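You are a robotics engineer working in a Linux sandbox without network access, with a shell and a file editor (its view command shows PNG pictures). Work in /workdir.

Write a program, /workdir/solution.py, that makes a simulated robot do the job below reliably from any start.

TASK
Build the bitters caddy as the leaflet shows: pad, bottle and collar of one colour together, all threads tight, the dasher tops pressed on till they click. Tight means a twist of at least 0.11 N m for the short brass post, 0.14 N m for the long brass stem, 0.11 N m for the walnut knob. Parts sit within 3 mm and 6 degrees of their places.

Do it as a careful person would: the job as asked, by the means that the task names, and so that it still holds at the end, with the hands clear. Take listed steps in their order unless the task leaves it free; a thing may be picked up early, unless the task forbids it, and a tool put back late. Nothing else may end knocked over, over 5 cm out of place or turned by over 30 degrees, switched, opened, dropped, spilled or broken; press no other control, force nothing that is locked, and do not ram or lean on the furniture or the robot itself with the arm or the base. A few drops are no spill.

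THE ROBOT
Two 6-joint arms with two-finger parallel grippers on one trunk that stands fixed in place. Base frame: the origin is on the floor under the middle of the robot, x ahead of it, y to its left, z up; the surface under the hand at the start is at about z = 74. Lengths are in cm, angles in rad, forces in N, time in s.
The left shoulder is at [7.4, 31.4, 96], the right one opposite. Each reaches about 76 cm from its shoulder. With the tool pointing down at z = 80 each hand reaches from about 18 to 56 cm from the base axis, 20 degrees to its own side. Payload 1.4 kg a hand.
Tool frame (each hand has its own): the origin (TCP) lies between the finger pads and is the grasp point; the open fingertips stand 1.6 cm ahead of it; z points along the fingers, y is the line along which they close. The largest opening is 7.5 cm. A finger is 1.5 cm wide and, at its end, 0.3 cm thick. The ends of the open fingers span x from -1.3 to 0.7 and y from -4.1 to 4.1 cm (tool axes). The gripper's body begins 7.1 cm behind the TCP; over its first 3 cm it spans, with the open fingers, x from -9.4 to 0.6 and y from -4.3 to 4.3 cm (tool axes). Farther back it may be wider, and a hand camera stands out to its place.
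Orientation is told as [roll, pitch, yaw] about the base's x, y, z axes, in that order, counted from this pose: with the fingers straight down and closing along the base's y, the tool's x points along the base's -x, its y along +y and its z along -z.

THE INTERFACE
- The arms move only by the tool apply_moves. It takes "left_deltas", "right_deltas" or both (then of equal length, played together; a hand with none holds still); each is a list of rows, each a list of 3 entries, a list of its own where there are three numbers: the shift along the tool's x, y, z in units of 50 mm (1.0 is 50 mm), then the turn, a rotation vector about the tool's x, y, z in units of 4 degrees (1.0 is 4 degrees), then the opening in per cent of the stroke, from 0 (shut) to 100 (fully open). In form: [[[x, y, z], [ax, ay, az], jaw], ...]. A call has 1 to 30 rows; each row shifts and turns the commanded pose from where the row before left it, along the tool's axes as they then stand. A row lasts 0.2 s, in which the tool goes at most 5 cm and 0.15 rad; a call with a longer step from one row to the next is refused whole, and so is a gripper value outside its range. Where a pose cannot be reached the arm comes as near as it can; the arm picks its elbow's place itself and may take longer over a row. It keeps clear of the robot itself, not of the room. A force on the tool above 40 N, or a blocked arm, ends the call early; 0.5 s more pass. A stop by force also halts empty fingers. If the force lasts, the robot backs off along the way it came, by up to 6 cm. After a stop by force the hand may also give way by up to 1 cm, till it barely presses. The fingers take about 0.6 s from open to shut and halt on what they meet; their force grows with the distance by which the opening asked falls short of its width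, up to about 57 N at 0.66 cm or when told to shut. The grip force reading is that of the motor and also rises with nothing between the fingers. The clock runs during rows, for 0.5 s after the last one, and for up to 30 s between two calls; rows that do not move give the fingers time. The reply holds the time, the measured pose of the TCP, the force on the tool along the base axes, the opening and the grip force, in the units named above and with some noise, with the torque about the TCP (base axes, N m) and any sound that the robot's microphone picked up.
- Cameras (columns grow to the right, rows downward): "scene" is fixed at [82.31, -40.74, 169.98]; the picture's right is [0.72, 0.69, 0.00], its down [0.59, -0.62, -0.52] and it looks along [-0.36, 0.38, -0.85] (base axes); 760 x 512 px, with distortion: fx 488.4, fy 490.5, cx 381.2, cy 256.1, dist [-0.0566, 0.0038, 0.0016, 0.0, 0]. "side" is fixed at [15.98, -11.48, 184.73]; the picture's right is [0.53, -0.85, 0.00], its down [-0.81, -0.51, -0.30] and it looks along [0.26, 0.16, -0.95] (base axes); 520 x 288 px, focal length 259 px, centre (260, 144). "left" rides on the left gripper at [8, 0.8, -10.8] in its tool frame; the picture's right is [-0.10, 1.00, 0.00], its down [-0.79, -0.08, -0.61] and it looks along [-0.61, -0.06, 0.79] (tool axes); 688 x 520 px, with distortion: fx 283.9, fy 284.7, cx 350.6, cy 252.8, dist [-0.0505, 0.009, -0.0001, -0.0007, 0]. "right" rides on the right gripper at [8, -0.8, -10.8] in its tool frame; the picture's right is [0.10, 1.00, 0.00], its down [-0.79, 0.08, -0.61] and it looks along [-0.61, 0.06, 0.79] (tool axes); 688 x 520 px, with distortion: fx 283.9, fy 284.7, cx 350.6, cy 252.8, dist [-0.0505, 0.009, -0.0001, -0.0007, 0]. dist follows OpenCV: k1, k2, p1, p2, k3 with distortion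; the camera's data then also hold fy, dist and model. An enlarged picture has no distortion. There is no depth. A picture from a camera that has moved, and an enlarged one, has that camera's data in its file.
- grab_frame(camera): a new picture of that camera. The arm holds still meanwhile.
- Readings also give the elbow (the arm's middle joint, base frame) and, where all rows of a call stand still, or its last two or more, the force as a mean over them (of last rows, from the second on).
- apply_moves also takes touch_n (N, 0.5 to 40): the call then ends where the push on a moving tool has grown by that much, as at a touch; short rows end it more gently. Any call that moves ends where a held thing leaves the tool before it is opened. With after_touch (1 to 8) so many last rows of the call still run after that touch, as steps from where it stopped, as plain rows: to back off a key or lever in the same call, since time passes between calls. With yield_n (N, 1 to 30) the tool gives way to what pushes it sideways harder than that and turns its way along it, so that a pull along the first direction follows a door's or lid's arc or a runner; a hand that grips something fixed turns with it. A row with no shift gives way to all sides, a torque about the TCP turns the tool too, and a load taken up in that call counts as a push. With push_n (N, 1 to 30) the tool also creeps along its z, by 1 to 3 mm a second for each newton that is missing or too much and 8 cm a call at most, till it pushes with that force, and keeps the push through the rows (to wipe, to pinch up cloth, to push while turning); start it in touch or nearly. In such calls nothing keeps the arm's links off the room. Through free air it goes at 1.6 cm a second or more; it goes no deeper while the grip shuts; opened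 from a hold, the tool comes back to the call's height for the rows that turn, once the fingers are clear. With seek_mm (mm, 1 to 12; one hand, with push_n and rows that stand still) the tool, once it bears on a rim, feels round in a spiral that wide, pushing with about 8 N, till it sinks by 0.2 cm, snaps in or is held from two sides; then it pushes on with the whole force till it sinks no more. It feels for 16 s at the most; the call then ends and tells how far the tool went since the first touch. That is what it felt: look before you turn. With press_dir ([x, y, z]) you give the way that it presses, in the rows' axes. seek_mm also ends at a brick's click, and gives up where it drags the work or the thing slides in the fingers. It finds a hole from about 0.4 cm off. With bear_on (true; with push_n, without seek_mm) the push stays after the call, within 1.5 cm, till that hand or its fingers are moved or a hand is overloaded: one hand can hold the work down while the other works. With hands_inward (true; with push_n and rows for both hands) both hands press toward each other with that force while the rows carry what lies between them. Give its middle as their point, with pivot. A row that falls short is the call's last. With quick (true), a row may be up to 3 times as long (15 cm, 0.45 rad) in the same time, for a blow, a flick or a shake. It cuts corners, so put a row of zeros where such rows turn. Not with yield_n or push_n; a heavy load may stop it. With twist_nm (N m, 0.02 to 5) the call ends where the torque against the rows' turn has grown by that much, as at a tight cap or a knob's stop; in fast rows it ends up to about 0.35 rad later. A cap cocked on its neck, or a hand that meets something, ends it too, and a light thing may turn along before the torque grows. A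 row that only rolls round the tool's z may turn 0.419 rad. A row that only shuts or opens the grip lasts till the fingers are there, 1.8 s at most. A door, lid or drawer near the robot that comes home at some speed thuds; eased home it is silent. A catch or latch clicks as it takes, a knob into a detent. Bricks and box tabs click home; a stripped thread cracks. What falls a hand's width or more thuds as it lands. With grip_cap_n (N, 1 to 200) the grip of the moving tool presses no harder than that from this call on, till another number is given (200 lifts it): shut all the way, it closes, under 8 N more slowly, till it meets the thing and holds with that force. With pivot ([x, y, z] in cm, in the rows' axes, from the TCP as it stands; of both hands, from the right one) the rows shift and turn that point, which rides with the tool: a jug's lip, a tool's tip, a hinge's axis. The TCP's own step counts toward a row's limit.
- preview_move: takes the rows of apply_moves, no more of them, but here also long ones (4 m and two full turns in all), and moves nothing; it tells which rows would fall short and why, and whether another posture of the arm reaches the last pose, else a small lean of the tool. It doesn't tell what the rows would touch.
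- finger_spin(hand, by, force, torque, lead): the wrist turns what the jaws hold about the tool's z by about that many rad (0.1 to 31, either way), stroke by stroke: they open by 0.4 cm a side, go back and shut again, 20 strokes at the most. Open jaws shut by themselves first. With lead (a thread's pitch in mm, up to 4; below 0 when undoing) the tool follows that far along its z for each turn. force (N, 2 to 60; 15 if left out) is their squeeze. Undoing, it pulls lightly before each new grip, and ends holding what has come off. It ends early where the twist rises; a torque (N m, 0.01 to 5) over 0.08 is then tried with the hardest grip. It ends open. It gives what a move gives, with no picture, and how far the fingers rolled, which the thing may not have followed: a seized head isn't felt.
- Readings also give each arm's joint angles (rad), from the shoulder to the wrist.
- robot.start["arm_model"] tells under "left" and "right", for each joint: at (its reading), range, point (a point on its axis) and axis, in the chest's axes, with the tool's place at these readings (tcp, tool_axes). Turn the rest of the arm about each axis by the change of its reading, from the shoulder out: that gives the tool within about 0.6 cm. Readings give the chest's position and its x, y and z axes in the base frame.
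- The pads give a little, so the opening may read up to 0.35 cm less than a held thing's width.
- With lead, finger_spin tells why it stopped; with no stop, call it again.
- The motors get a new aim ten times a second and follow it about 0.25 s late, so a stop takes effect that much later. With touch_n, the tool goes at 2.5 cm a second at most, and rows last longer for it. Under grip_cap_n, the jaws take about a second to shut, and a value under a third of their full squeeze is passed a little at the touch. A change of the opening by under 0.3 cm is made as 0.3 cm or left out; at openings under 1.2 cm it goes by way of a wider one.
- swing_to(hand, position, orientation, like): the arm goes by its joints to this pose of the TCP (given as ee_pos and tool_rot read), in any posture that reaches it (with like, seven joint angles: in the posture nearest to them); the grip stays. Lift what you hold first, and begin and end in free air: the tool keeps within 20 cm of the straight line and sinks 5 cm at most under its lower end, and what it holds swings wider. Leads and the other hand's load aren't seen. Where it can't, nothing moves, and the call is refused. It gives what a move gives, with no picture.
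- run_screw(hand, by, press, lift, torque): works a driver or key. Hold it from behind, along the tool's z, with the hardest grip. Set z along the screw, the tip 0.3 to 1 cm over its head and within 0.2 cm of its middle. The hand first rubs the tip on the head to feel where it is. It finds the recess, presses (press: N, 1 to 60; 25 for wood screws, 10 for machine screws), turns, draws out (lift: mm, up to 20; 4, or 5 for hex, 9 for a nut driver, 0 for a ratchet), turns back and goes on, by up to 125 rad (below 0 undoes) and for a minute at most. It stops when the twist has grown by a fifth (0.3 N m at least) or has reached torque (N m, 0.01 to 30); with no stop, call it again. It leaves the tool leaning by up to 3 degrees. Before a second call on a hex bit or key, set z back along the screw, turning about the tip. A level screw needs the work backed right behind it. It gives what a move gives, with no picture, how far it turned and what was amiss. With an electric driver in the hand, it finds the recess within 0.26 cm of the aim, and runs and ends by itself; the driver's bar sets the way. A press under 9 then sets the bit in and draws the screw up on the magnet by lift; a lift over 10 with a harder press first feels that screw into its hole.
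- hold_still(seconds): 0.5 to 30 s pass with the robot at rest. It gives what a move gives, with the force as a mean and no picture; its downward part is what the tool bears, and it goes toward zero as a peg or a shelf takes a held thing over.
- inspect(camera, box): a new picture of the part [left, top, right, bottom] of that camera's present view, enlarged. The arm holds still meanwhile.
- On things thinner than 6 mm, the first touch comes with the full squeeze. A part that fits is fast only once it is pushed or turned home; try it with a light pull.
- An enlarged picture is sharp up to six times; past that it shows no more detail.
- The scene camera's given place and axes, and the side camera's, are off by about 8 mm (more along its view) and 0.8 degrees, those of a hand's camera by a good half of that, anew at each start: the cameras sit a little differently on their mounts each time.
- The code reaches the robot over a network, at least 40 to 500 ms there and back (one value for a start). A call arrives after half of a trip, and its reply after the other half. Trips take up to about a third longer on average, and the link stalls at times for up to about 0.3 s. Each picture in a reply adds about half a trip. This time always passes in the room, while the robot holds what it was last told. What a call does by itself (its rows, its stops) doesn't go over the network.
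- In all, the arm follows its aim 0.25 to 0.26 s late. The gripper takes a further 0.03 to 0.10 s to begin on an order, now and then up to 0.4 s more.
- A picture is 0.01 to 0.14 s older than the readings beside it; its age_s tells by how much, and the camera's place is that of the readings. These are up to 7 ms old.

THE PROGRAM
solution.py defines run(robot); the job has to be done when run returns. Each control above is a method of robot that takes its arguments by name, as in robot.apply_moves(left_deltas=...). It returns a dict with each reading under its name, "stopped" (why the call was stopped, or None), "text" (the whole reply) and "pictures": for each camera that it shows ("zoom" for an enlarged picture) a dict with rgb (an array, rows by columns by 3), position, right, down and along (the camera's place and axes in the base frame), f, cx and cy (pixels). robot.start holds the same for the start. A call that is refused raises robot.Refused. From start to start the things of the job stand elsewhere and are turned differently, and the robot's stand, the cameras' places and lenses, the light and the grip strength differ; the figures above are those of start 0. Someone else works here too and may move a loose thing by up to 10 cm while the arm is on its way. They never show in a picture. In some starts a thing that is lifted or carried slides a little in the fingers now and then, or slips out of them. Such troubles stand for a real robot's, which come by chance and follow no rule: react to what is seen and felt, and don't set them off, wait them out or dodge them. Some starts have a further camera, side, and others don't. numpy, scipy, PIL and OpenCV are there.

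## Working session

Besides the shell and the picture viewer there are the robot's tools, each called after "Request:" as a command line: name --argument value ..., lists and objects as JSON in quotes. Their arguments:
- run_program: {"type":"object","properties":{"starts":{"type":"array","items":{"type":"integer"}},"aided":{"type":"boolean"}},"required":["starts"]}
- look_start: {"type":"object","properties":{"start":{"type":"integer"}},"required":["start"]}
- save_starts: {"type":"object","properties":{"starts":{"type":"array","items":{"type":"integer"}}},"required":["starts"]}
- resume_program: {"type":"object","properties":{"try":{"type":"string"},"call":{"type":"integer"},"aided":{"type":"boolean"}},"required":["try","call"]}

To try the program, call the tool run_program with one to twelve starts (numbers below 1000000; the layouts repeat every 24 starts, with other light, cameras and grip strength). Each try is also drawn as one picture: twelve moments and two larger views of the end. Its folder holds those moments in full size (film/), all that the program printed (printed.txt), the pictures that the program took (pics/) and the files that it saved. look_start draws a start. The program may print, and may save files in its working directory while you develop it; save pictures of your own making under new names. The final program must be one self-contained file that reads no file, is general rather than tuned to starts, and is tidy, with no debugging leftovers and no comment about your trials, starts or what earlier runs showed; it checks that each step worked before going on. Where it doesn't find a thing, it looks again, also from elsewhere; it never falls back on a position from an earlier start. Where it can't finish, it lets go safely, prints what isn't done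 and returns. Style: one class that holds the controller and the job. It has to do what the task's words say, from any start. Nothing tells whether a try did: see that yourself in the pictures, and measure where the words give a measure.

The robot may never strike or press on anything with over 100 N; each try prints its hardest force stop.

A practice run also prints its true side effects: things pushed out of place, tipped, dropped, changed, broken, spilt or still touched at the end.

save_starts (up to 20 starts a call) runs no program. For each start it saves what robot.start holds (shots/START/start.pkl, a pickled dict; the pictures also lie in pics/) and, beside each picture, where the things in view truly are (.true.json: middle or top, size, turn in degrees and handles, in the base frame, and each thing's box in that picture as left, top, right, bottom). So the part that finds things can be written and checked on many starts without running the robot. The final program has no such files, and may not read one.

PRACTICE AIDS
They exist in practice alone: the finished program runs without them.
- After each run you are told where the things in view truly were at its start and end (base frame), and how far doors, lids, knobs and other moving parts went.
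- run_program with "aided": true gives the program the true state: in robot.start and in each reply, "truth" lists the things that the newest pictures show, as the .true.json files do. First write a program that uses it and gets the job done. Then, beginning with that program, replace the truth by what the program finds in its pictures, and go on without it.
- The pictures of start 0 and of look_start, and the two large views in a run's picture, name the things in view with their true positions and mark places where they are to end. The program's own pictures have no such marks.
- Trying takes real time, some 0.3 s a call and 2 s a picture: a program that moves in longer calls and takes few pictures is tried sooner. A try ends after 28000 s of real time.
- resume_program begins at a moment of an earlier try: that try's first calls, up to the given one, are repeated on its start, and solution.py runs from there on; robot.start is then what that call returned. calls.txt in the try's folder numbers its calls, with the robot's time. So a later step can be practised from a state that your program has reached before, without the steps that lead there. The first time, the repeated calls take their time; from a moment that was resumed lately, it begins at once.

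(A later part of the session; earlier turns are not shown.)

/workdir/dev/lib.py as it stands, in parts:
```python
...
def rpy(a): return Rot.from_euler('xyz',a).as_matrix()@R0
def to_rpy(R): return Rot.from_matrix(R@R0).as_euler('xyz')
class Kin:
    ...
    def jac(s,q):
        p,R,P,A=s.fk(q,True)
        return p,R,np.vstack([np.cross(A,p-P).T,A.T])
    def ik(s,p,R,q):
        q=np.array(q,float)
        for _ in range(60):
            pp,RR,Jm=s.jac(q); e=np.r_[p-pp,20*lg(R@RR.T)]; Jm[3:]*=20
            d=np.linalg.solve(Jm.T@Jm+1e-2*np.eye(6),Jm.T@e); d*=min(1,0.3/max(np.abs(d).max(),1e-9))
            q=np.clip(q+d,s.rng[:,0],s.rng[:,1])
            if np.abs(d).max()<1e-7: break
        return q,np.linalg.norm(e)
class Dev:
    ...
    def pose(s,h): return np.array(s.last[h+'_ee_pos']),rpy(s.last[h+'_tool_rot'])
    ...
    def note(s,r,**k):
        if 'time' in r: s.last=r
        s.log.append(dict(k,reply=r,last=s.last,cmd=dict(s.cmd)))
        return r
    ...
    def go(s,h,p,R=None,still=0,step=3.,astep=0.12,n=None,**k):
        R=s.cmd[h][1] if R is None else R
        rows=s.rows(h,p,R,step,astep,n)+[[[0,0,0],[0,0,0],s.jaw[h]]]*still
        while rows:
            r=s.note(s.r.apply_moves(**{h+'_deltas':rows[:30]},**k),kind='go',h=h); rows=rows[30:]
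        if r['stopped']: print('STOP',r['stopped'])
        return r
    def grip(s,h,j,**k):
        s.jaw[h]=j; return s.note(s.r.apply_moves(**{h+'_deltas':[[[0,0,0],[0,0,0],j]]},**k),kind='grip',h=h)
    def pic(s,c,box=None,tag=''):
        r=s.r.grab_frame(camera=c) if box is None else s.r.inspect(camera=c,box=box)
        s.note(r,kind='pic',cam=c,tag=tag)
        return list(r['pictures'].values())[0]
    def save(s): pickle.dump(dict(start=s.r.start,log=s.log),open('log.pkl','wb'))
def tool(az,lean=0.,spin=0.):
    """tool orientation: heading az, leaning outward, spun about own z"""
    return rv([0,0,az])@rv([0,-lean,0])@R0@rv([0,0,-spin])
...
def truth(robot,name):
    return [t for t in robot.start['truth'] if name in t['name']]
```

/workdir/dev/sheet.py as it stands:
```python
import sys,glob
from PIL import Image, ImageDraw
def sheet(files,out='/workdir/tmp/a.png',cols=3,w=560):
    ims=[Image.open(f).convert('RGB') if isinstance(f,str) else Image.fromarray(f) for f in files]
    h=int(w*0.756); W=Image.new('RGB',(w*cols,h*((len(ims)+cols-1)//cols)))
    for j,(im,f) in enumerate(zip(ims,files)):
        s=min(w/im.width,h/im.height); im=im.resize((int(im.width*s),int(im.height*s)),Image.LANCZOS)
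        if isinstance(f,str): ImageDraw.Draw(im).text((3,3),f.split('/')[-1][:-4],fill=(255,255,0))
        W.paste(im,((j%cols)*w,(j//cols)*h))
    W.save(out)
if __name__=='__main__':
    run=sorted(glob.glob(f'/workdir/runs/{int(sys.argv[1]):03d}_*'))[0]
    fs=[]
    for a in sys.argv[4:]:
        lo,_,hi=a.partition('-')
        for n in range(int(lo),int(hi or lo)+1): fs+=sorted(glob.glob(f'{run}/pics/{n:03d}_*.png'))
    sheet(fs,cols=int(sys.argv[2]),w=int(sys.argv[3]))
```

```bash
cd /workdir; python3 - <<'E'
import sys; sys.path.insert(0,'dev')
from sheet import sheet
r='runs/010_start10/pics/'
sheet([r+f'{n:03d}_zoom.png' for n in (14,19,22,26,29,34,37,40,6)],cols=3,w=600)
E
```

```text
(no output)
```

View /workdir/tmp/a.png

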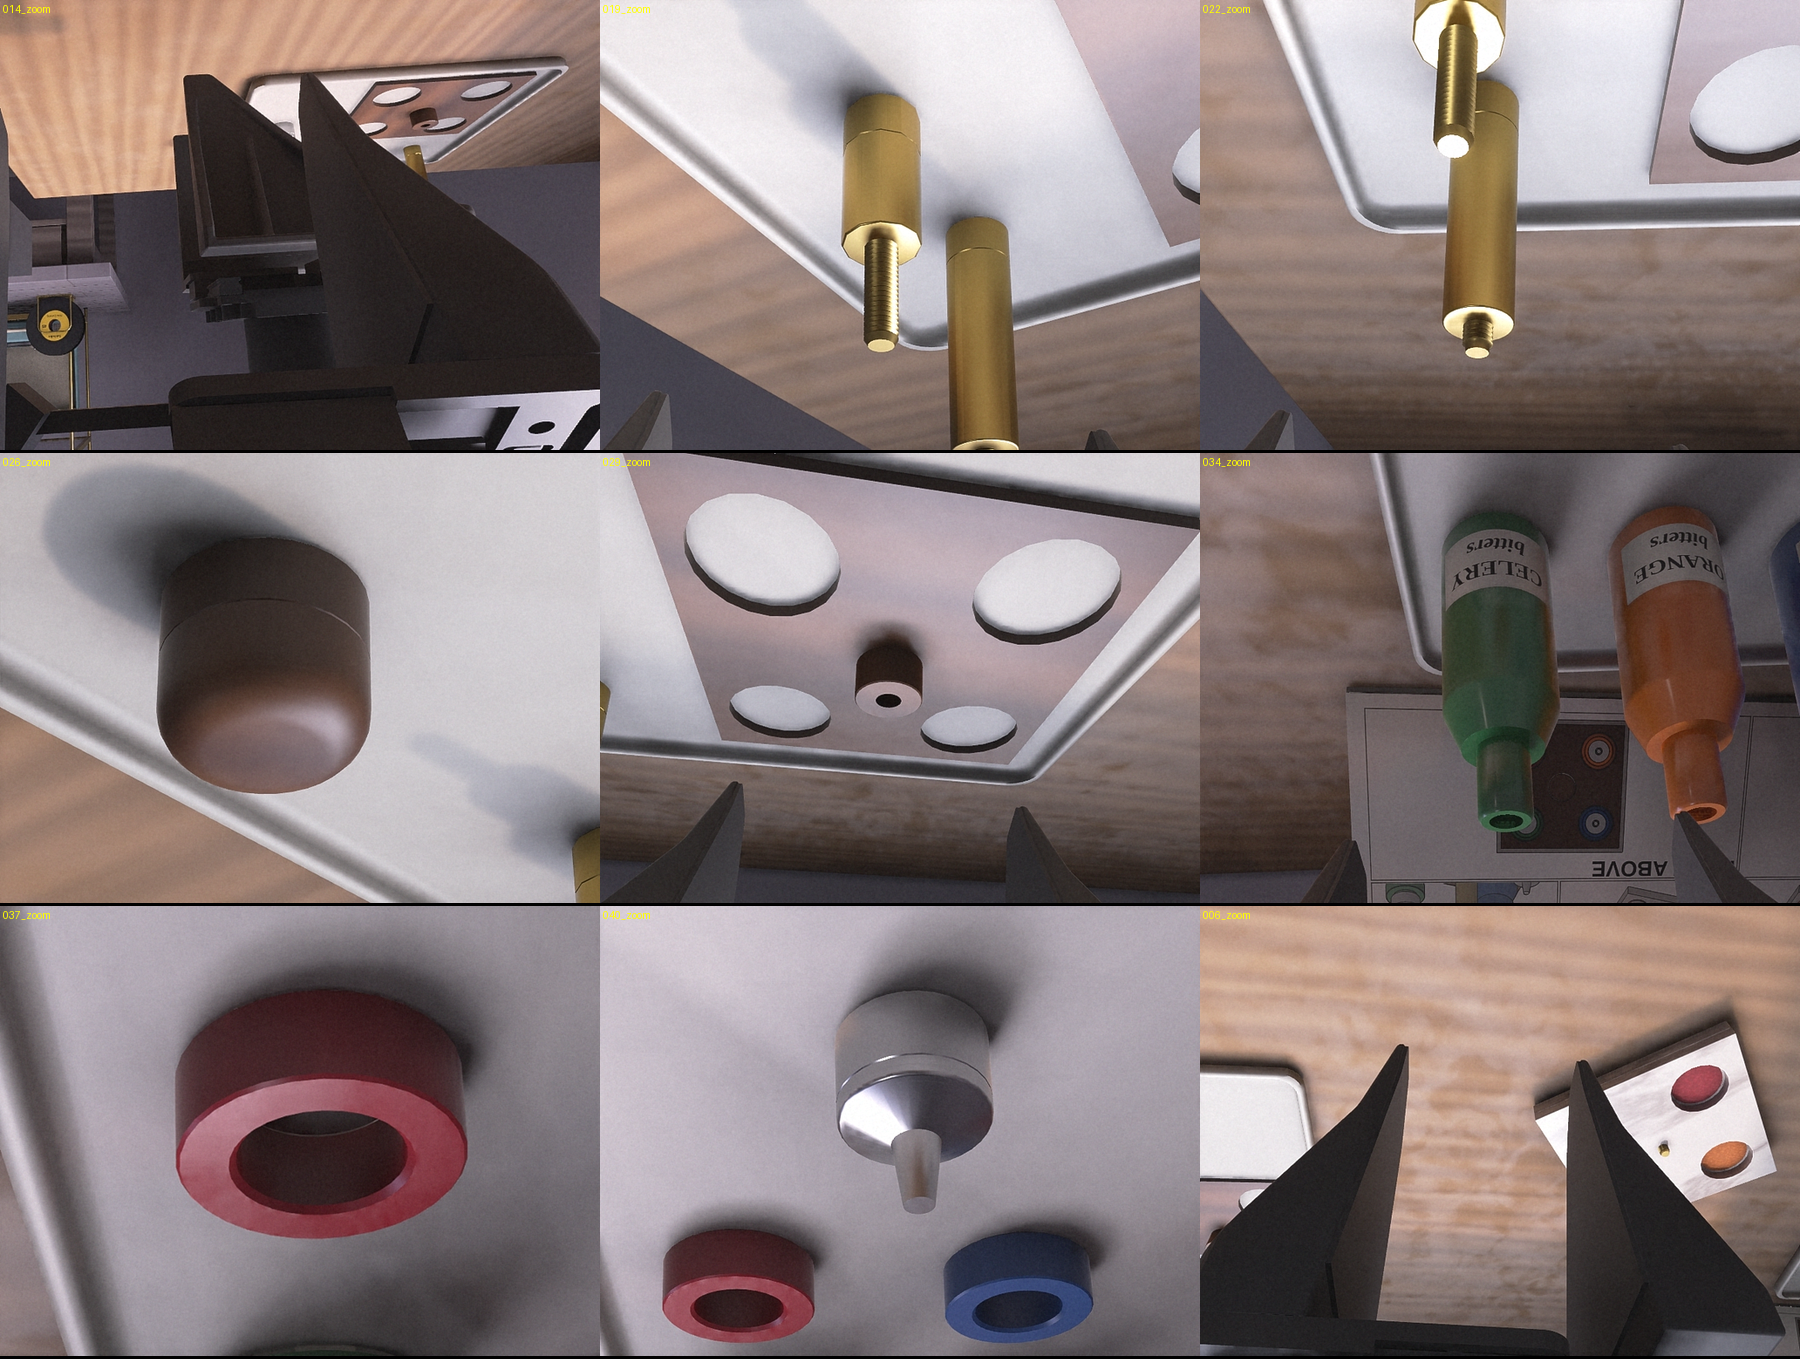

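```bash
cd /workdir; cat > solution.py <<'E'
import sys; sys.path.insert(0,'/workdir/dev')
from lib import *
def run(robot):
    d=Dev(robot)
    def sw(h,p,R):
        try: d.note(robot.swing_to(hand=h,position=list(map(float,p)),orientation=to_rpy(R).tolist())); d.cmd[h]=(np.array(p,float),R); return True
        except robot.Refused as e: print(e)
    T=truth(robot,'base')[0]; B=np.array(T['centre']); B[2]=76; yaw=np.radians(T['yaw'])
    h='left'; S=np.array([6,30]); az0=np.arctan2(B[1]-S[1],B[0]-S[0])
    az=az0+(yaw-az0+np.pi/4)%(np.pi/2)-np.pi/4
    u=np.array([np.cos(az),np.sin(az),0]); G=B-4.1*u
    sw('right',[25,-35,96],tool(0))
    R=tool(az,.3); tip=lambda z:np.array([G[0],G[1],z])-1.6*R[:,2]
    sw(h,tip(82),R); d.grip(h,90); d.pic(h)
    r=d.go(h,tip(77.5)); print(r['text'])
    r=d.go(h,tip(74.5),touch_n=8,step=.3); print(r['text']); d.pic(h)
    r=d.grip(h,0); print(r['text'])
    r=d.go(h,d.cmd[h][0],still=3); print(r['text'])
    d.cmd[h]=d.pose(h)
    W=np.array([31,0,76.]); az2=-np.pi/4; u=np.array([np.cos(az2),np.sin(az2),0]); G=W-4.1*u
    R=tool(az2,.3); p=tip(0); p[2]=d.pose(h)[0][2]
    r=d.go(h,p,R,step=.8,astep=.04); print(p,r['text']); d.pic(h)
    d.grip(h,90); d.go(h,d.cmd[h][0]+[0,0,10]); d.pic('scene')
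    d.save()
E
```

```text
(no output)
```

Request:
run_program --starts '[0]' --aided true

```text
start 0: the program ran to its end; ended at 23 s after 14 calls; force stops 0; side effects: none; picture: runs/011_start0/film.png
truly, at the start (base frame, cm): marble caddy base middle [43.2, 9.0, 75.4], turned 157.0 degrees; walnut gallery plate middle [58.6, -26.2, 75.4], turned -87.0 degrees; orange bitters bottle middle [61.3, 38.3, 79.9], turned -90.0 degrees; orange neck collar middle [46.7, 47.4, 75.0], turned -41.0 degrees; red bitters bottle middle [61.3, 50.7, 79.9], turned -90.0 degrees; red neck collar middle [56.3, 30.8, 75.0], turned 93.0 degrees; green bitters bottle middle [61.3, 32.1, 79.9], turned -90.0 degrees; green neck collar middle [52.8, 50.7, 75.0], turned -90.0 degrees; blue bitters bottle middle [61.3, 44.5, 79.9], turned -90.0 degrees; blue neck collar middle [50.6, 36.5, 75.0], turned 147.0 degrees; short brass post middle [57.7, -38.2, 77.6], turned -87.0 degrees; long brass stem middle [63.2, -37.9, 78.4], turned -87.0 degrees; walnut knob middle [47.2, -39.3, 75.8], turned -87.0 degrees; steel dasher top middle [27.2, 38.8, 75.5], turned 37.0 degrees; steel dasher top middle [45.3, 35.2, 76.0], turned -90.0 degrees; steel dasher top middle [35.4, -24.6, 75.5], turned 101.0 degrees
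truly, at the end (base frame, cm): marble caddy base middle [36.7, 2.7, 75.4], turned 140.0 degrees; walnut gallery plate middle [58.6, -26.2, 75.4], turned -87.0 degrees; orange bitters bottle middle [61.3, 38.3, 79.9], turned -90.0 degrees; orange neck collar middle [46.7, 47.4, 75.0], turned -41.0 degrees; red bitters bottle middle [61.3, 50.7, 79.9], turned -90.0 degrees; red neck collar middle [56.3, 30.8, 75.0], turned 93.0 degrees; green bitters bottle middle [61.3, 32.1, 79.9], turned -90.0 degrees; green neck collar middle [52.8, 50.7, 75.0], turned -90.0 degrees; blue bitters bottle middle [61.3, 44.5, 79.9], turned -90.0 degrees; blue neck collar middle [50.6, 36.5, 75.0], turned 147.0 degrees; short brass post middle [57.7, -38.2, 77.6], turned -87.0 degrees; long brass stem middle [63.2, -37.9, 78.4], turned -87.0 degrees; walnut knob middle [47.2, -39.3, 75.8], turned -87.0 degrees; steel dasher top middle [27.2, 38.8, 75.5], turned 37.0 degrees; steel dasher top middle [45.3, 35.2, 76.0], turned -90.0 degrees; steel dasher top middle [35.4, -24.6, 75.5], turned 101.0 degrees
 row's line, as far along as the tool got
time: 12.4
left_ee_pos: [38.84, 9.89, 77.77]
left_tool_rot: [-0.035, -0.311, -0.403]
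left_contact_force: [0.2, -1.4, 1.3]
left_mean force: [-0.06, -0.85, 1.37]
left_moment: [-0.04, 0.17, 0.0]
left_grip_width: 4.02
left_grasp_force: 57.3
left_joint angles: [0.538, 0.562, 0.0, 1.955, 0.311, 1.578, 0.127]
left_elbow: [19.8, 21.82, 118.29]
right_ee_pos: [25.36, -35.17, 95.99]
right_tool_rot: [-0.01, 0.0, -0.007]
right_contact_force: [-0.7, -0.7, -0.3]
right_mean force: [0.16, -0.08, 0.1]
right_moment: [0.0, -0.03, 0.0]
right_grip_width: 7.51
right_grasp_force: 0.2
right_joint angles: [-0.209, -0.108, 0.0, 2.007, 1.241, 1.581, -0.202]
right_elbow: [5.19, -29.82, 122.2]
left joints allow a turn about the tool's z of: [2.269, -1.92]
chest position: [0.01, -0.0, 96.0]
chest axes: [[1.0, 0.0, 0.0], [0.0, 1.0, 0.0], [0.0, 0.0, 1.0]]
time: 14.2
left_ee_pos: [38.84, 9.89, 77.77]
left_tool_rot: [-0.035, -0.311, -0.403]
left_contact_force: [-0.1, -1.3, 0.8]
left_mean force: [0.06, -1.35, 1.13]
left_moment: [-0.03, 0.15, -0.01]
left_grip_width: 4.02
left_grasp_force: 57.2
left_joint angles: [0.538, 0.562, 0.0, 1.955, 0.311, 1.578, 0.129]
left_elbow: [19.8, 21.82, 118.29]
right_ee_pos: [25.36, -35.17, 95.99]
right_tool_rot: [-0.01, 0.0, -0.007]
right_contact_force: [0.9, 0.2, -0.5]
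right_mean force: [0.17, 0.13, 0.09]
right_moment: [0.0, 0.0, 0.0]
right_grip_width: 7.51
right_grasp_force: 0.0
right_joint angles: [-0.209, -0.108, 0.0, 2.007, 1.241, 1.581, -0.202]
right_elbow: [5.19, -29.82, 122.2]
left joints allow a turn about the tool's z of: [2.269, -1.92]
chest position: [0.01, -0.0, 96.0]
chest axes: [[1.0, 0.0, 0.0], [0.0, 1.0, 0.0], [0.0, 0.0, 1.0]]
[27.767  3.233 77.77 ] time: 18.5
left_ee_pos: [31.66, 3.25, 78.36]
left_tool_rot: [0.072, -0.389, -0.716]
left_contact_force: [9.0, 0.8, 2.8]
left_moment: [-0.58, 0.43, 0.36]
left_grip_width: 4.02
left_grasp_force: 57.0
left_joint angles: [0.846, 0.468, 0.0, 2.1, 0.197, 1.691, 0.122]
left_elbow: [15.2, 19.6, 119.6]
right_ee_pos: [25.36, -35.16, 95.99]
right_tool_rot: [-0.01, 0.0, -0.007]
right_contact_force: [0.9, 0.8, 0.4]
right_moment: [0.0, -0.04, 0.04]
right_grip_width: 7.51
right_grasp_force: 0.2
right_joint angles: [-0.209, -0.108, 0.0, 2.007, 1.241, 1.581, -0.202]
right_elbow: [5.19, -29.82, 122.2]
left joints allow a turn about the tool's z of: [2.269, -1.92]
chest position: [0.02, 0.01, 96.0]
chest axes: [[1.0, 0.0, -0.0001], [0.0, 1.0, -0.0001], [0.0001, 0.0001, 1.0]]
```

```bash
cd /workdir; grep -v -E '^(right|chest|left_elbow|left joints)' runs/011_start0/printed.txt | head -60; cat runs/011_start0/calls.txt | cut -c1-200
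```

```text
time: 6.7
left_ee_pos: [39.17, 10.56, 79.6]
left_tool_rot: [-0.004, -0.314, -0.403]
left_contact_force: [2.7, -2.5, 1.1]
left_moment: [0.02, 0.13, -0.04]
left_grip_width: 6.8
left_grasp_force: 0.0
left_joint angles: [0.532, 0.517, 0.0, 1.937, 0.375, 1.606, 0.122]
STOP stopped in row 10 (left hand): the force on the tool changed by as much as was asked; the commanded pose now lies on the row's line, as far along as the tool got
time: 9.8
left_ee_pos: [39.16, 10.52, 77.74]
left_tool_rot: [-0.005, -0.313, -0.403]
left_contact_force: [-0.3, -0.2, 1.0]
left_moment: [0.03, 0.08, -0.01]
left_grip_width: 6.8
left_grasp_force: 0.0
left_joint angles: [0.532, 0.562, 0.0, 1.955, 0.314, 1.606, 0.122]
stopped in row 10 (left hand): the force on the tool changed by as much as was asked; the commanded pose now lies on the row's line, as far along as the tool got
time: 12.4
left_ee_pos: [38.84, 9.89, 77.77]
left_tool_rot: [-0.035, -0.311, -0.403]
left_contact_force: [0.2, -1.4, 1.3]
left_mean force: [-0.06, -0.85, 1.37]
left_moment: [-0.04, 0.17, 0.0]
left_grip_width: 4.02
left_grasp_force: 57.3
left_joint angles: [0.538, 0.562, 0.0, 1.955, 0.311, 1.578, 0.127]
time: 14.2
left_ee_pos: [38.84, 9.89, 77.77]
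left_tool_rot: [-0.035, -0.311, -0.403]
left_contact_force: [-0.1, -1.3, 0.8]
left_mean force: [0.06, -1.35, 1.13]
left_moment: [-0.03, 0.15, -0.01]
left_grip_width: 4.02
left_grasp_force: 57.2
left_joint angles: [0.538, 0.562, 0.0, 1.955, 0.311, 1.578, 0.129]
[27.767  3.233 77.77 ] time: 18.5
left_ee_pos: [31.66, 3.25, 78.36]
left_tool_rot: [0.072, -0.389, -0.716]
left_contact_force: [9.0, 0.8, 2.8]
left_moment: [-0.58, 0.43, 0.36]
left_grip_width: 4.02
left_grasp_force: 57.0
left_joint angles: [0.846, 0.468, 0.0, 2.1, 0.197, 1.691, 0.122]
1 1.5 s swing_to
2 3.4 s swing_to
3 4.7 s apply_moves
4 5.2 s grab_frame
5 6.7 s apply_moves
6 9.8 s apply_moves
7 10.2 s grab_frame
8 12.4 s apply_moves
9 14.2 s apply_moves
10 18.5 s apply_moves
11 18.9 s grab_frame
12 20.4 s apply_moves
13 22.1 s apply_moves
14 22.5 s grab_frame
```

View /workdir/runs/011_start0/film.png

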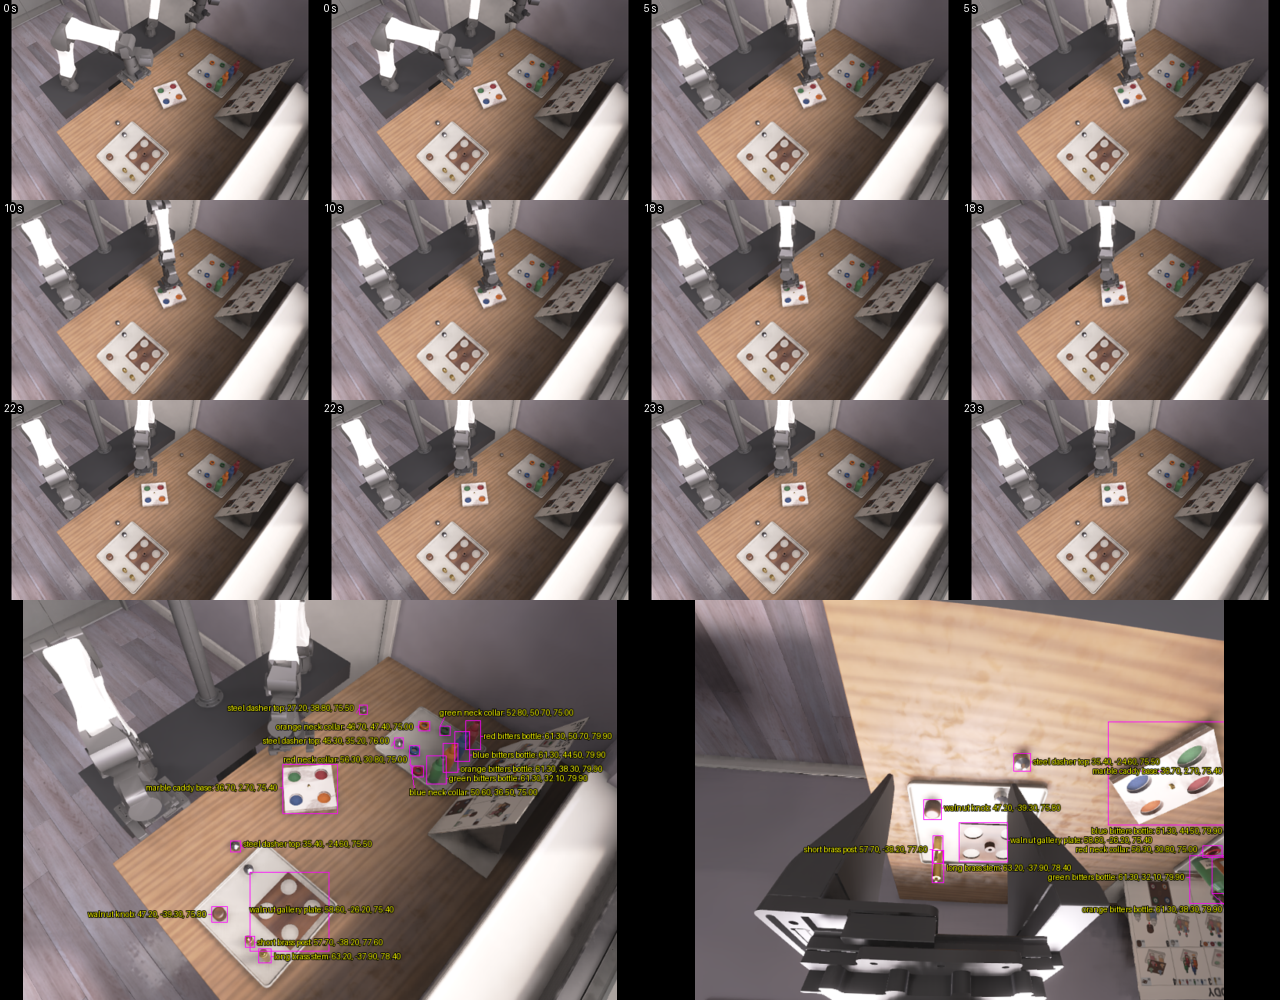

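```bash
cd /workdir; cat > tmp/stiff.py <<'E'
import sys,glob; sys.path.insert(0,'dev')
from lib import *
for f in sorted(glob.glob('runs/00[4-9]*/log.pkl')):
    L=pickle.load(open(f,'rb'))
    for h in('left','right'):
        try: k=Kin(L['start'],h)
        except Exception as e: print(f,e); continue
        X=[];Y=[]
        for e in L['log']:
            r=e['reply']
            if e.get('kind')!='go' or e['h']!=h: continue
            q0=np.array(r[h+'_joint angles'])[J]
            q,_=k.ik(np.array(r[h+'_ee_pos']),rpy(r[h+'_tool_rot']),q0); qa,err=k.ik(*e['cmd'][h],q)
            if err>.01 or abs(qa-q).max()>.05: continue
            Jm=k.jac(q)[2]; tau=Jm[:3].T@np.array(r.get(h+'_mean force',r[h+'_contact_force']))/100+Jm[3:].T@np.array(r[h+'_moment'])
            X.append(qa-q);Y.append(tau)
        if len(X)>25:
            X=np.array(X);Y=np.array(Y); print(f,h,len(X),'K',np.array([-np.polyfit(X[:,i],Y[:,i],1)[0] for i in range(6)]).round(1),'corr',np.array([np.corrcoef(X[:,i],Y[:,i])[0,1] for i in range(6)]).round(2),'p95',np.percentile(abs(X),95,0)*1e3)
L=pickle.load(open('shots/0/start.pkl','rb')); m=L['arm_model']['right']
for k,v in m.items(): print(k,v)
print({k:v for k,v in L['pictures']['right'].items() if k!='rgb'})
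E
python3 tmp/stiff.py; python3 - <<'E'
import sys,pickle; sys.path.insert(0,'/workdir/dev')
from sheet import sheet
import numpy as np
F=pickle.load(open('/workdir/tmp/fing.pkl','rb'))
g=lambda a:(255*(a/255.)**.5).astype(np.uint8)
from PIL import Image
sheet([g(F[0][0]['rgb']),g(F[2][0]['rgb']),g(np.array(Image.open('/workdir/runs/010_start10/pics/014_zoom.png').convert('RGB'))),g(np.array(Image.open('/workdir/runs/010_start10/pics/013_left.png').convert('RGB')))],cols=2,w=800)
E
```

```text
runs/005_start10/log.pkl right 132 K [ 28.1  24.8 -24.9  47.6   4.6   8.2] corr [-0.23 -0.19  0.22 -0.3  -0.17 -0.19] p95 [ 5.817 16.4   26.068 19.72   9.617  8.399]
runs/006_start10/log.pkl right 40 K [ 50.8  -2.  115.5 -54.6 -20.6  11.2] corr [-0.82  0.04 -0.81  0.42  0.15 -0.88] p95 [ 5.279 22.428 17.697 14.558  4.037  9.706]
runs/009_start9/log.pkl right 234 K [ 39.2   6.2 119.  -25.9   1.3   5.7] corr [-0.47 -0.08 -0.6   0.13 -0.05 -0.43] p95 [ 5.582 16.116 14.088 11.512  7.419  9.84 ]
at [0.60423, 0.37996, 0.0, 1.44042, 1.32977, 1.5694, 0.59865]
range [[-2.58309, 3.01942], [-1.53589, 2.05949], [0.0, 0.0], [0.03491, 3.05433], [-1.53589, 1.53589], [0.03491, 3.10669], [-2.05949, 2.05949]]
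point [[6.0, -30.0, -4.09], [7.64, -28.86, 0.0], [7.64, -28.86, 0.0], [15.7, -23.3, 24.52], [36.46, -8.97, 24.28], [39.66, -6.76, 16.85], [36.38, -9.02, 13.35]]
axis [[0.0, 0.0, 1.0], [-0.5681, 0.823, 0.0], [0.0, 0.0, 0.0], [-0.5681, 0.823, 0.0], [-0.5681, 0.823, 0.0], [-0.823, -0.5681, 0.0085], [-0.0078, -0.0037, -1.0]]
slides [False, False, False, False, False, False, False]
tcp [31.88, -9.09, 0.29]
tool_axes [[-1.0, -0.0055, 0.0078], [-0.0056, 1.0, -0.0037], [-0.0078, -0.0037, -1.0]]
{'position': array([ 23.99,  -9.84, 107.1 ]), 'right': array([-0.102,  0.995, -0.002]), 'down': array([0.792, 0.083, 0.605]), 'along': array([ 0.602,  0.06 , -0.796]), 'f': 283.9, 'cx': 350.6, 'cy': 252.8, 'fy': 284.7, 'dist': array([-0.051,  0.009, -0.   , -0.001,  0.   ]), 'model': 'radial', 'age_s': 0.017}
```

View /workdir/tmp/a.png

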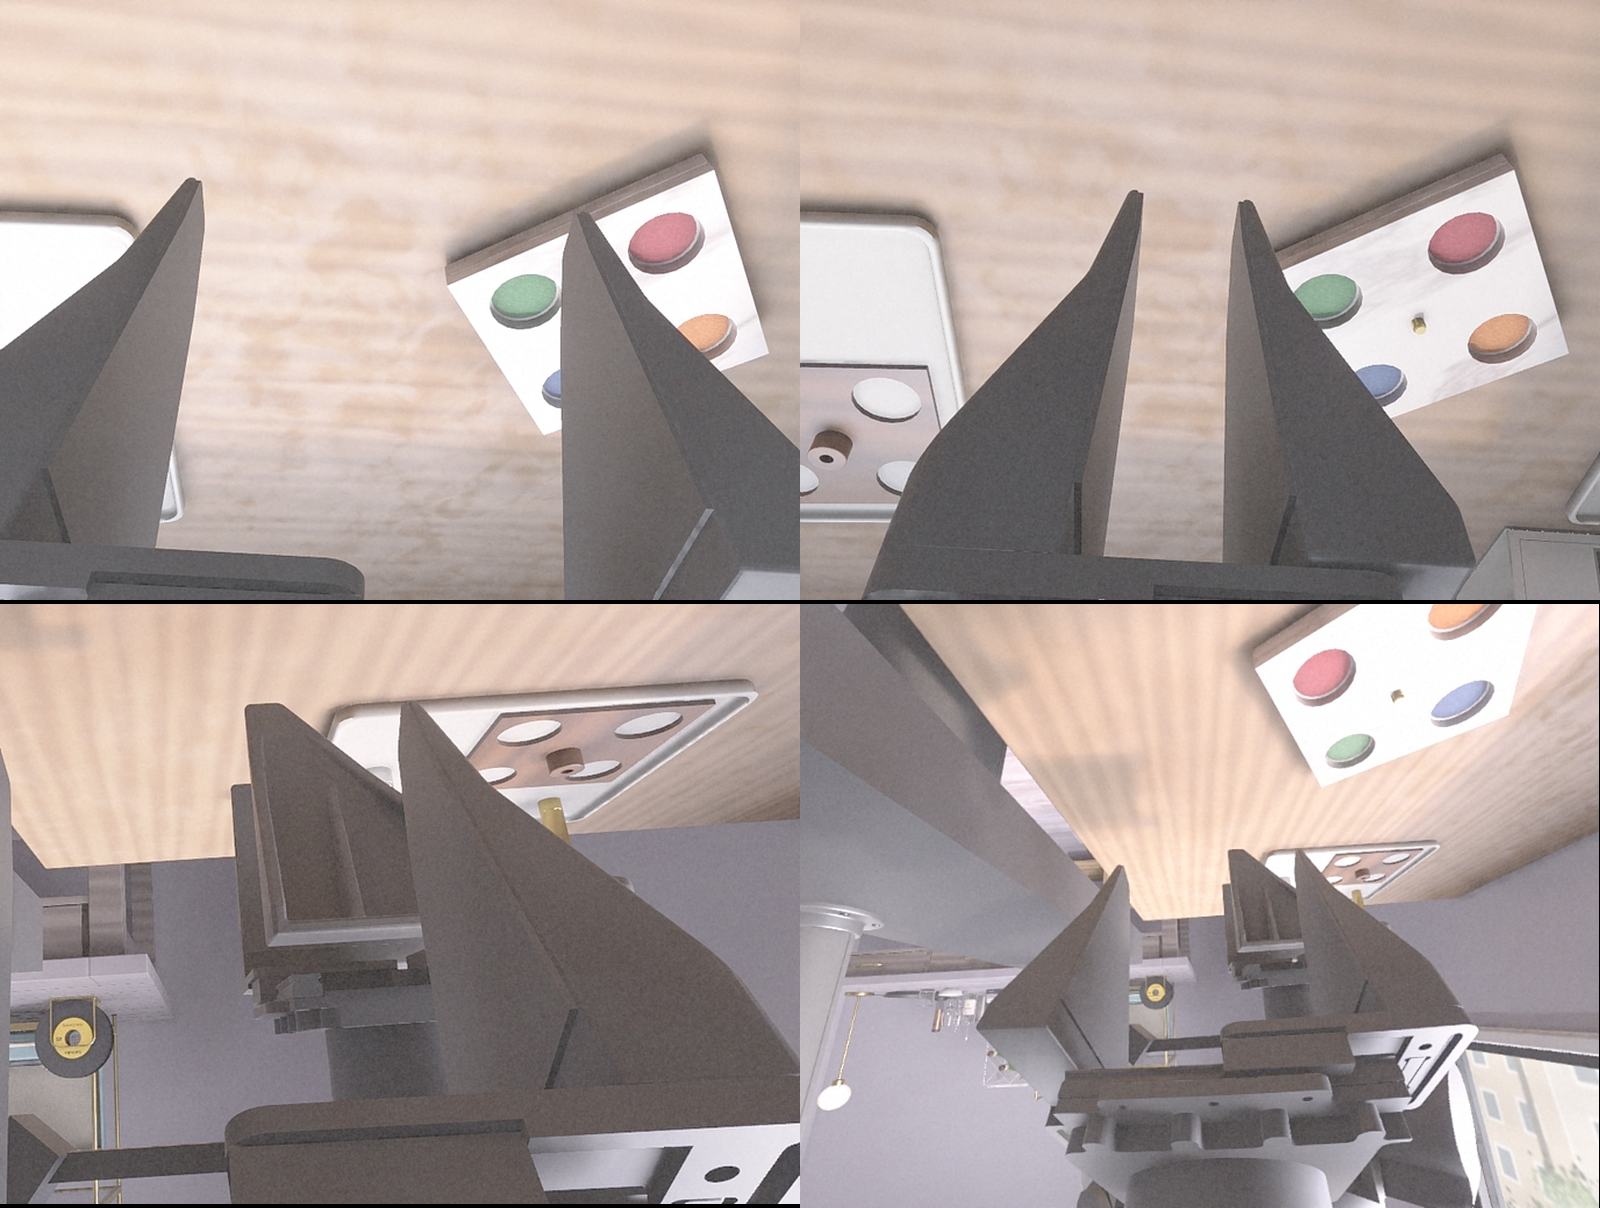

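```bash
cd /workdir; cat > tmp/t.py <<'E'
import sys,glob; sys.path.insert(0,'dev')
from lib import *
np.set_printoptions(precision=6)
L=pickle.load(open('runs/010_start10/log.pkl','rb'))
for e in L['log']:
    if e.get('tag') in('post_wide','post','red neck_wide','red neck'):
        p=list(e['reply']['pictures'].values())[0]; print(e['tag'],{k:(v if k!='rgb' else v.shape) for k,v in p.items()})
print(e['reply']['text'][:600])
L=pickle.load(open('runs/011_start0/log.pkl','rb')); k=Kin(L['start'],'left'); h='left'
e=[e for e in L['log'] if e.get('kind')=='go'][3]; r=e['reply']
q=np.array(r[h+'_joint angles'])[J]; qa,_=k.ik(*e['cmd'][h],q); Jm=k.jac(q)[2]
print(qa-q, Jm[:3].T@np.array(r[h+'_contact_force'])/100+Jm[3:].T@np.array(r[h+'_moment']))
E
python3 tmp/t.py; cat > tmp/t2.py <<'E'
import json,glob,numpy as np
for s in range(24):
    T={}
    out=[]
    for f in glob.glob(f'/workdir/shots/{s}/pics/*.true.json'):
        for t in json.load(open(f))['things']: T[(t['name'],tuple(t['centre']))]=t
    b=[t for t in T.values() if 'base' in t['name']][0]; p=[t for t in T.values() if 'post' in t['name']]; st=[t for t in T.values() if 'stem' in t['name']]; pl=[t for t in T.values() if 'plate' in t['name']]
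    f=lambda l:[(t['centre'][:2],t['yaw'],t['tilt']) for t in l]
    print(s,b['centre'][:2],b['yaw'],'post',*f(p),'stem',*f(st),'plate',*f(pl))
E
python3 tmp/t2.py
```

```text
post_wide {'position': array([ 42.91, -29.48,  89.38]), 'right': array([ 0.5056,  0.8614, -0.0492]), 'down': array([ 0.2916, -0.1169,  0.9494]), 'along': array([ 0.8121, -0.4944, -0.3103]), 'f': 283.9, 'cx': 350.6, 'cy': 252.8, 'fy': 284.7, 'dist': array([-0.0505,  0.009 , -0.0001, -0.0007,  0.    ]), 'model': 'radial', 'age_s': 0.041, 'rgb': (520, 688, 3)}
post {'position': array([ 42.91, -29.47,  89.38]), 'right': array([ 0.5055,  0.8615, -0.0491]), 'down': array([ 0.2914, -0.1169,  0.9494]), 'along': array([ 0.8122, -0.4942, -0.3102]), 'f': 941.9, 'cx': 337.0, 'cy': 564.9, 'age_s': 0.029, 'rgb': (516, 688, 3)}
red neck_wide {'position': array([37.25, 32.3 , 85.55]), 'right': array([0.0438, 0.9974, 0.0572]), 'down': array([ 0.3116, -0.068 ,  0.9478]), 'along': array([ 0.9492, -0.0237, -0.3137]), 'f': 283.9, 'cx': 350.6, 'cy': 252.8, 'fy': 284.7, 'dist': array([-0.0505,  0.009 , -0.0001, -0.0007,  0.    ]), 'model': 'radial', 'age_s': 0.016, 'rgb': (520, 688, 3)}
red neck {'position': array([37.25, 32.29, 85.55]), 'right': array([0.0439, 0.9974, 0.0572]), 'down': array([ 0.3117, -0.068 ,  0.9477]), 'along': array([ 0.9492, -0.0238, -0.3139]), 'f': 1831.5, 'cx': 360.5, 'cy': 785.1, 'age_s': 0.047, 'rgb': (516, 688, 3)}
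time: 27.8
left_ee_pos: [24.74, 34.88, 95.59]
left_tool_rot: [-0.003, 0.016, 0.002]
left_contact_force: [2.3, 1.5, -0.5]
left_moment: [-0.02, -0.04, -0.02]
left_grip_width: 7.5
left_grasp_force: 0.0
left_joint angles: [-0.208, -0.115, 0.0, 2.033, 1.239, 1.571, -0.206]
left_elbow: [5.02, 29.82, 122.2]
right_ee_pos: [25.07, -34.97, 96.0]
right_tool_rot: [-0.005, 0.002, -0.002]
right_contact_force: [2.2, 0.1, 0.2]
right_moment: [-0.01, 0.05, -0.04]
right_grip_width: 7.5
right_grasp_force: 0.1
right_joint angles: [-0.206, -0.119, 0.0, 2.016, 1.244, 1.576, -0.204]
right_elbow: [4.89, -29.8, 122.19]
[ 0.044283 -0.012243  0.031801  0.058628 -0.089214 -0.021647] [-2.970869 -2.0769   -3.007995 -1.565021  0.689399  0.322003]
0 [43.2, 9.0] 157.0 post ([57.7, -38.2], -87.0, 0) stem ([63.2, -37.9], -87.0, 0) plate ([58.6, -26.2], -87.0, 0)
1 [45.0, 6.4] -133.0 post ([51.0, -39.1], -102.0, 90) stem ([62.3, -38.1], -90.0, 0) plate ([58.3, -26.1], -90.0, 0)
2 [52.8, 13.8] 173.0 post ([58.3, -33.0], -92.0, 0) stem ([63.8, -33.2], -92.0, 0) plate ([60.2, -21.1], -92.0, 0)
3 [52.1, 3.4] 119.0 post ([52.8, -42.3], 56.0, 90) stem ([62.6, -42.4], -90.0, 0) plate ([58.6, -30.4], -90.0, 0)
4 [51.1, 9.6] -35.0 post ([58.4, -34.7], -87.0, 0) stem ([63.9, -34.4], -87.0, 0) plate ([59.2, -22.7], -87.0, 0)
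5 [50.8, 4.0] 24.0 post ([59.8, -39.0], -82.0, 0) stem ([65.3, -38.3], -82.0, 0) plate ([59.7, -26.9], -82.0, 0)
6 [50.7, 13.5] -80.0 post ([53.9, -37.9], 62.0, 90) stem ([62.3, -38.1], -90.0, 0) plate ([58.3, -26.1], -90.0, 0)
7 [42.6, 7.0] 53.0 post ([52.5, -37.9], -179.0, 90) stem ([62.3, -38.1], -90.0, 0) plate ([58.3, -26.1], -90.0, 0)
8 [47.4, 2.4] -42.0 post ([52.8, -39.5], 140.0, 90) stem ([62.3, -38.1], -90.0, 0) plate ([58.3, -26.1], -90.0, 0)
9 [42.9, 3.6] 70.0 post ([51.5, -43.2], 136.0, 90) stem ([62.3, -43.1], -90.0, 0) plate ([49.3, -31.7], -8.0, 0)
10 [45.3, 10.0] -147.0 post ([56.8, -38.1], -90.0, 0) stem ([62.3, -38.1], -90.0, 0) plate ([58.3, -26.1], -90.0, 0)
11 [43.9, 11.5] -28.0 post ([56.8, -38.1], -90.0, 0) stem ([62.3, -38.1], -90.0, 0) plate ([58.3, -26.1], -90.0, 0)
12 [46.8, -1.8] -15.0 post ([53.0, -48.6], -69.0, 90) stem ([62.3, -48.1], -90.0, 0) plate ([58.3, -36.1], -90.0, 0)
13 [54.2, 4.4] -80.0 post ([58.0, -38.4], -85.0, 0) stem ([63.5, -38.0], -85.0, 0) plate ([58.5, -26.3], -85.0, 0)
14 [53.0, 1.3] 164.0 post ([56.8, -38.1], -90.0, 0) stem ([62.3, -38.1], -90.0, 0) plate ([58.3, -26.1], -90.0, 0)
15 [48.1, 13.3] 140.0 post ([56.8, -38.1], -90.0, 0) stem ([62.3, -38.1], -90.0, 0) plate ([58.3, -26.1], -90.0, 0)
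16 [54.4, 2.5] 47.0 post ([57.0, -44.7], -91.0, 0) stem ([62.5, -44.9], -91.0, 0) plate ([58.8, -32.8], -91.0, 0)
17 [45.9, 16.6] -168.0 post ([58.0, -27.6], 119.0, 90) stem ([61.9, -26.8], -91.0, 0) plate ([58.1, -14.8], -91.0, 0)
18 [47.1, 1.9] 141.0 post ([52.6, -38.5], -125.0, 90) stem ([62.3, -38.1], -90.0, 0) plate ([58.3, -26.1], -90.0, 0)
19 [41.9, 10.0] -134.0 post ([54.7, -38.5], 42.0, 90) stem ([62.6, -38.0], -92.0, 0) plate ([57.9, -24.8], 91.0, 0)
20 [54.1, 1.4] -34.0 post ([48.9, -24.9], 118.0, 90) stem ([61.1, -42.8], -93.0, 0) plate ([58.9, -29.4], -94.0, 0)
21 [42.1, 8.5] -91.0 post ([53.8, -43.6], -132.0, 90) stem ([63.0, -43.6], -93.0, 0) plate ([59.7, -31.4], -93.0, 0)
22 [51.0, 8.9] 36.0 post ([50.3, -38.8], 84.0, 90) stem ([62.3, -38.1], -90.0, 0) plate ([58.3, -26.1], -90.0, 0)
23 [48.6, 13.1] -118.0 post ([51.8, -42.2], 38.0, 90) stem ([61.7, -41.1], -92.0, 0) plate ([58.1, -28.9], -92.0, 0)
```

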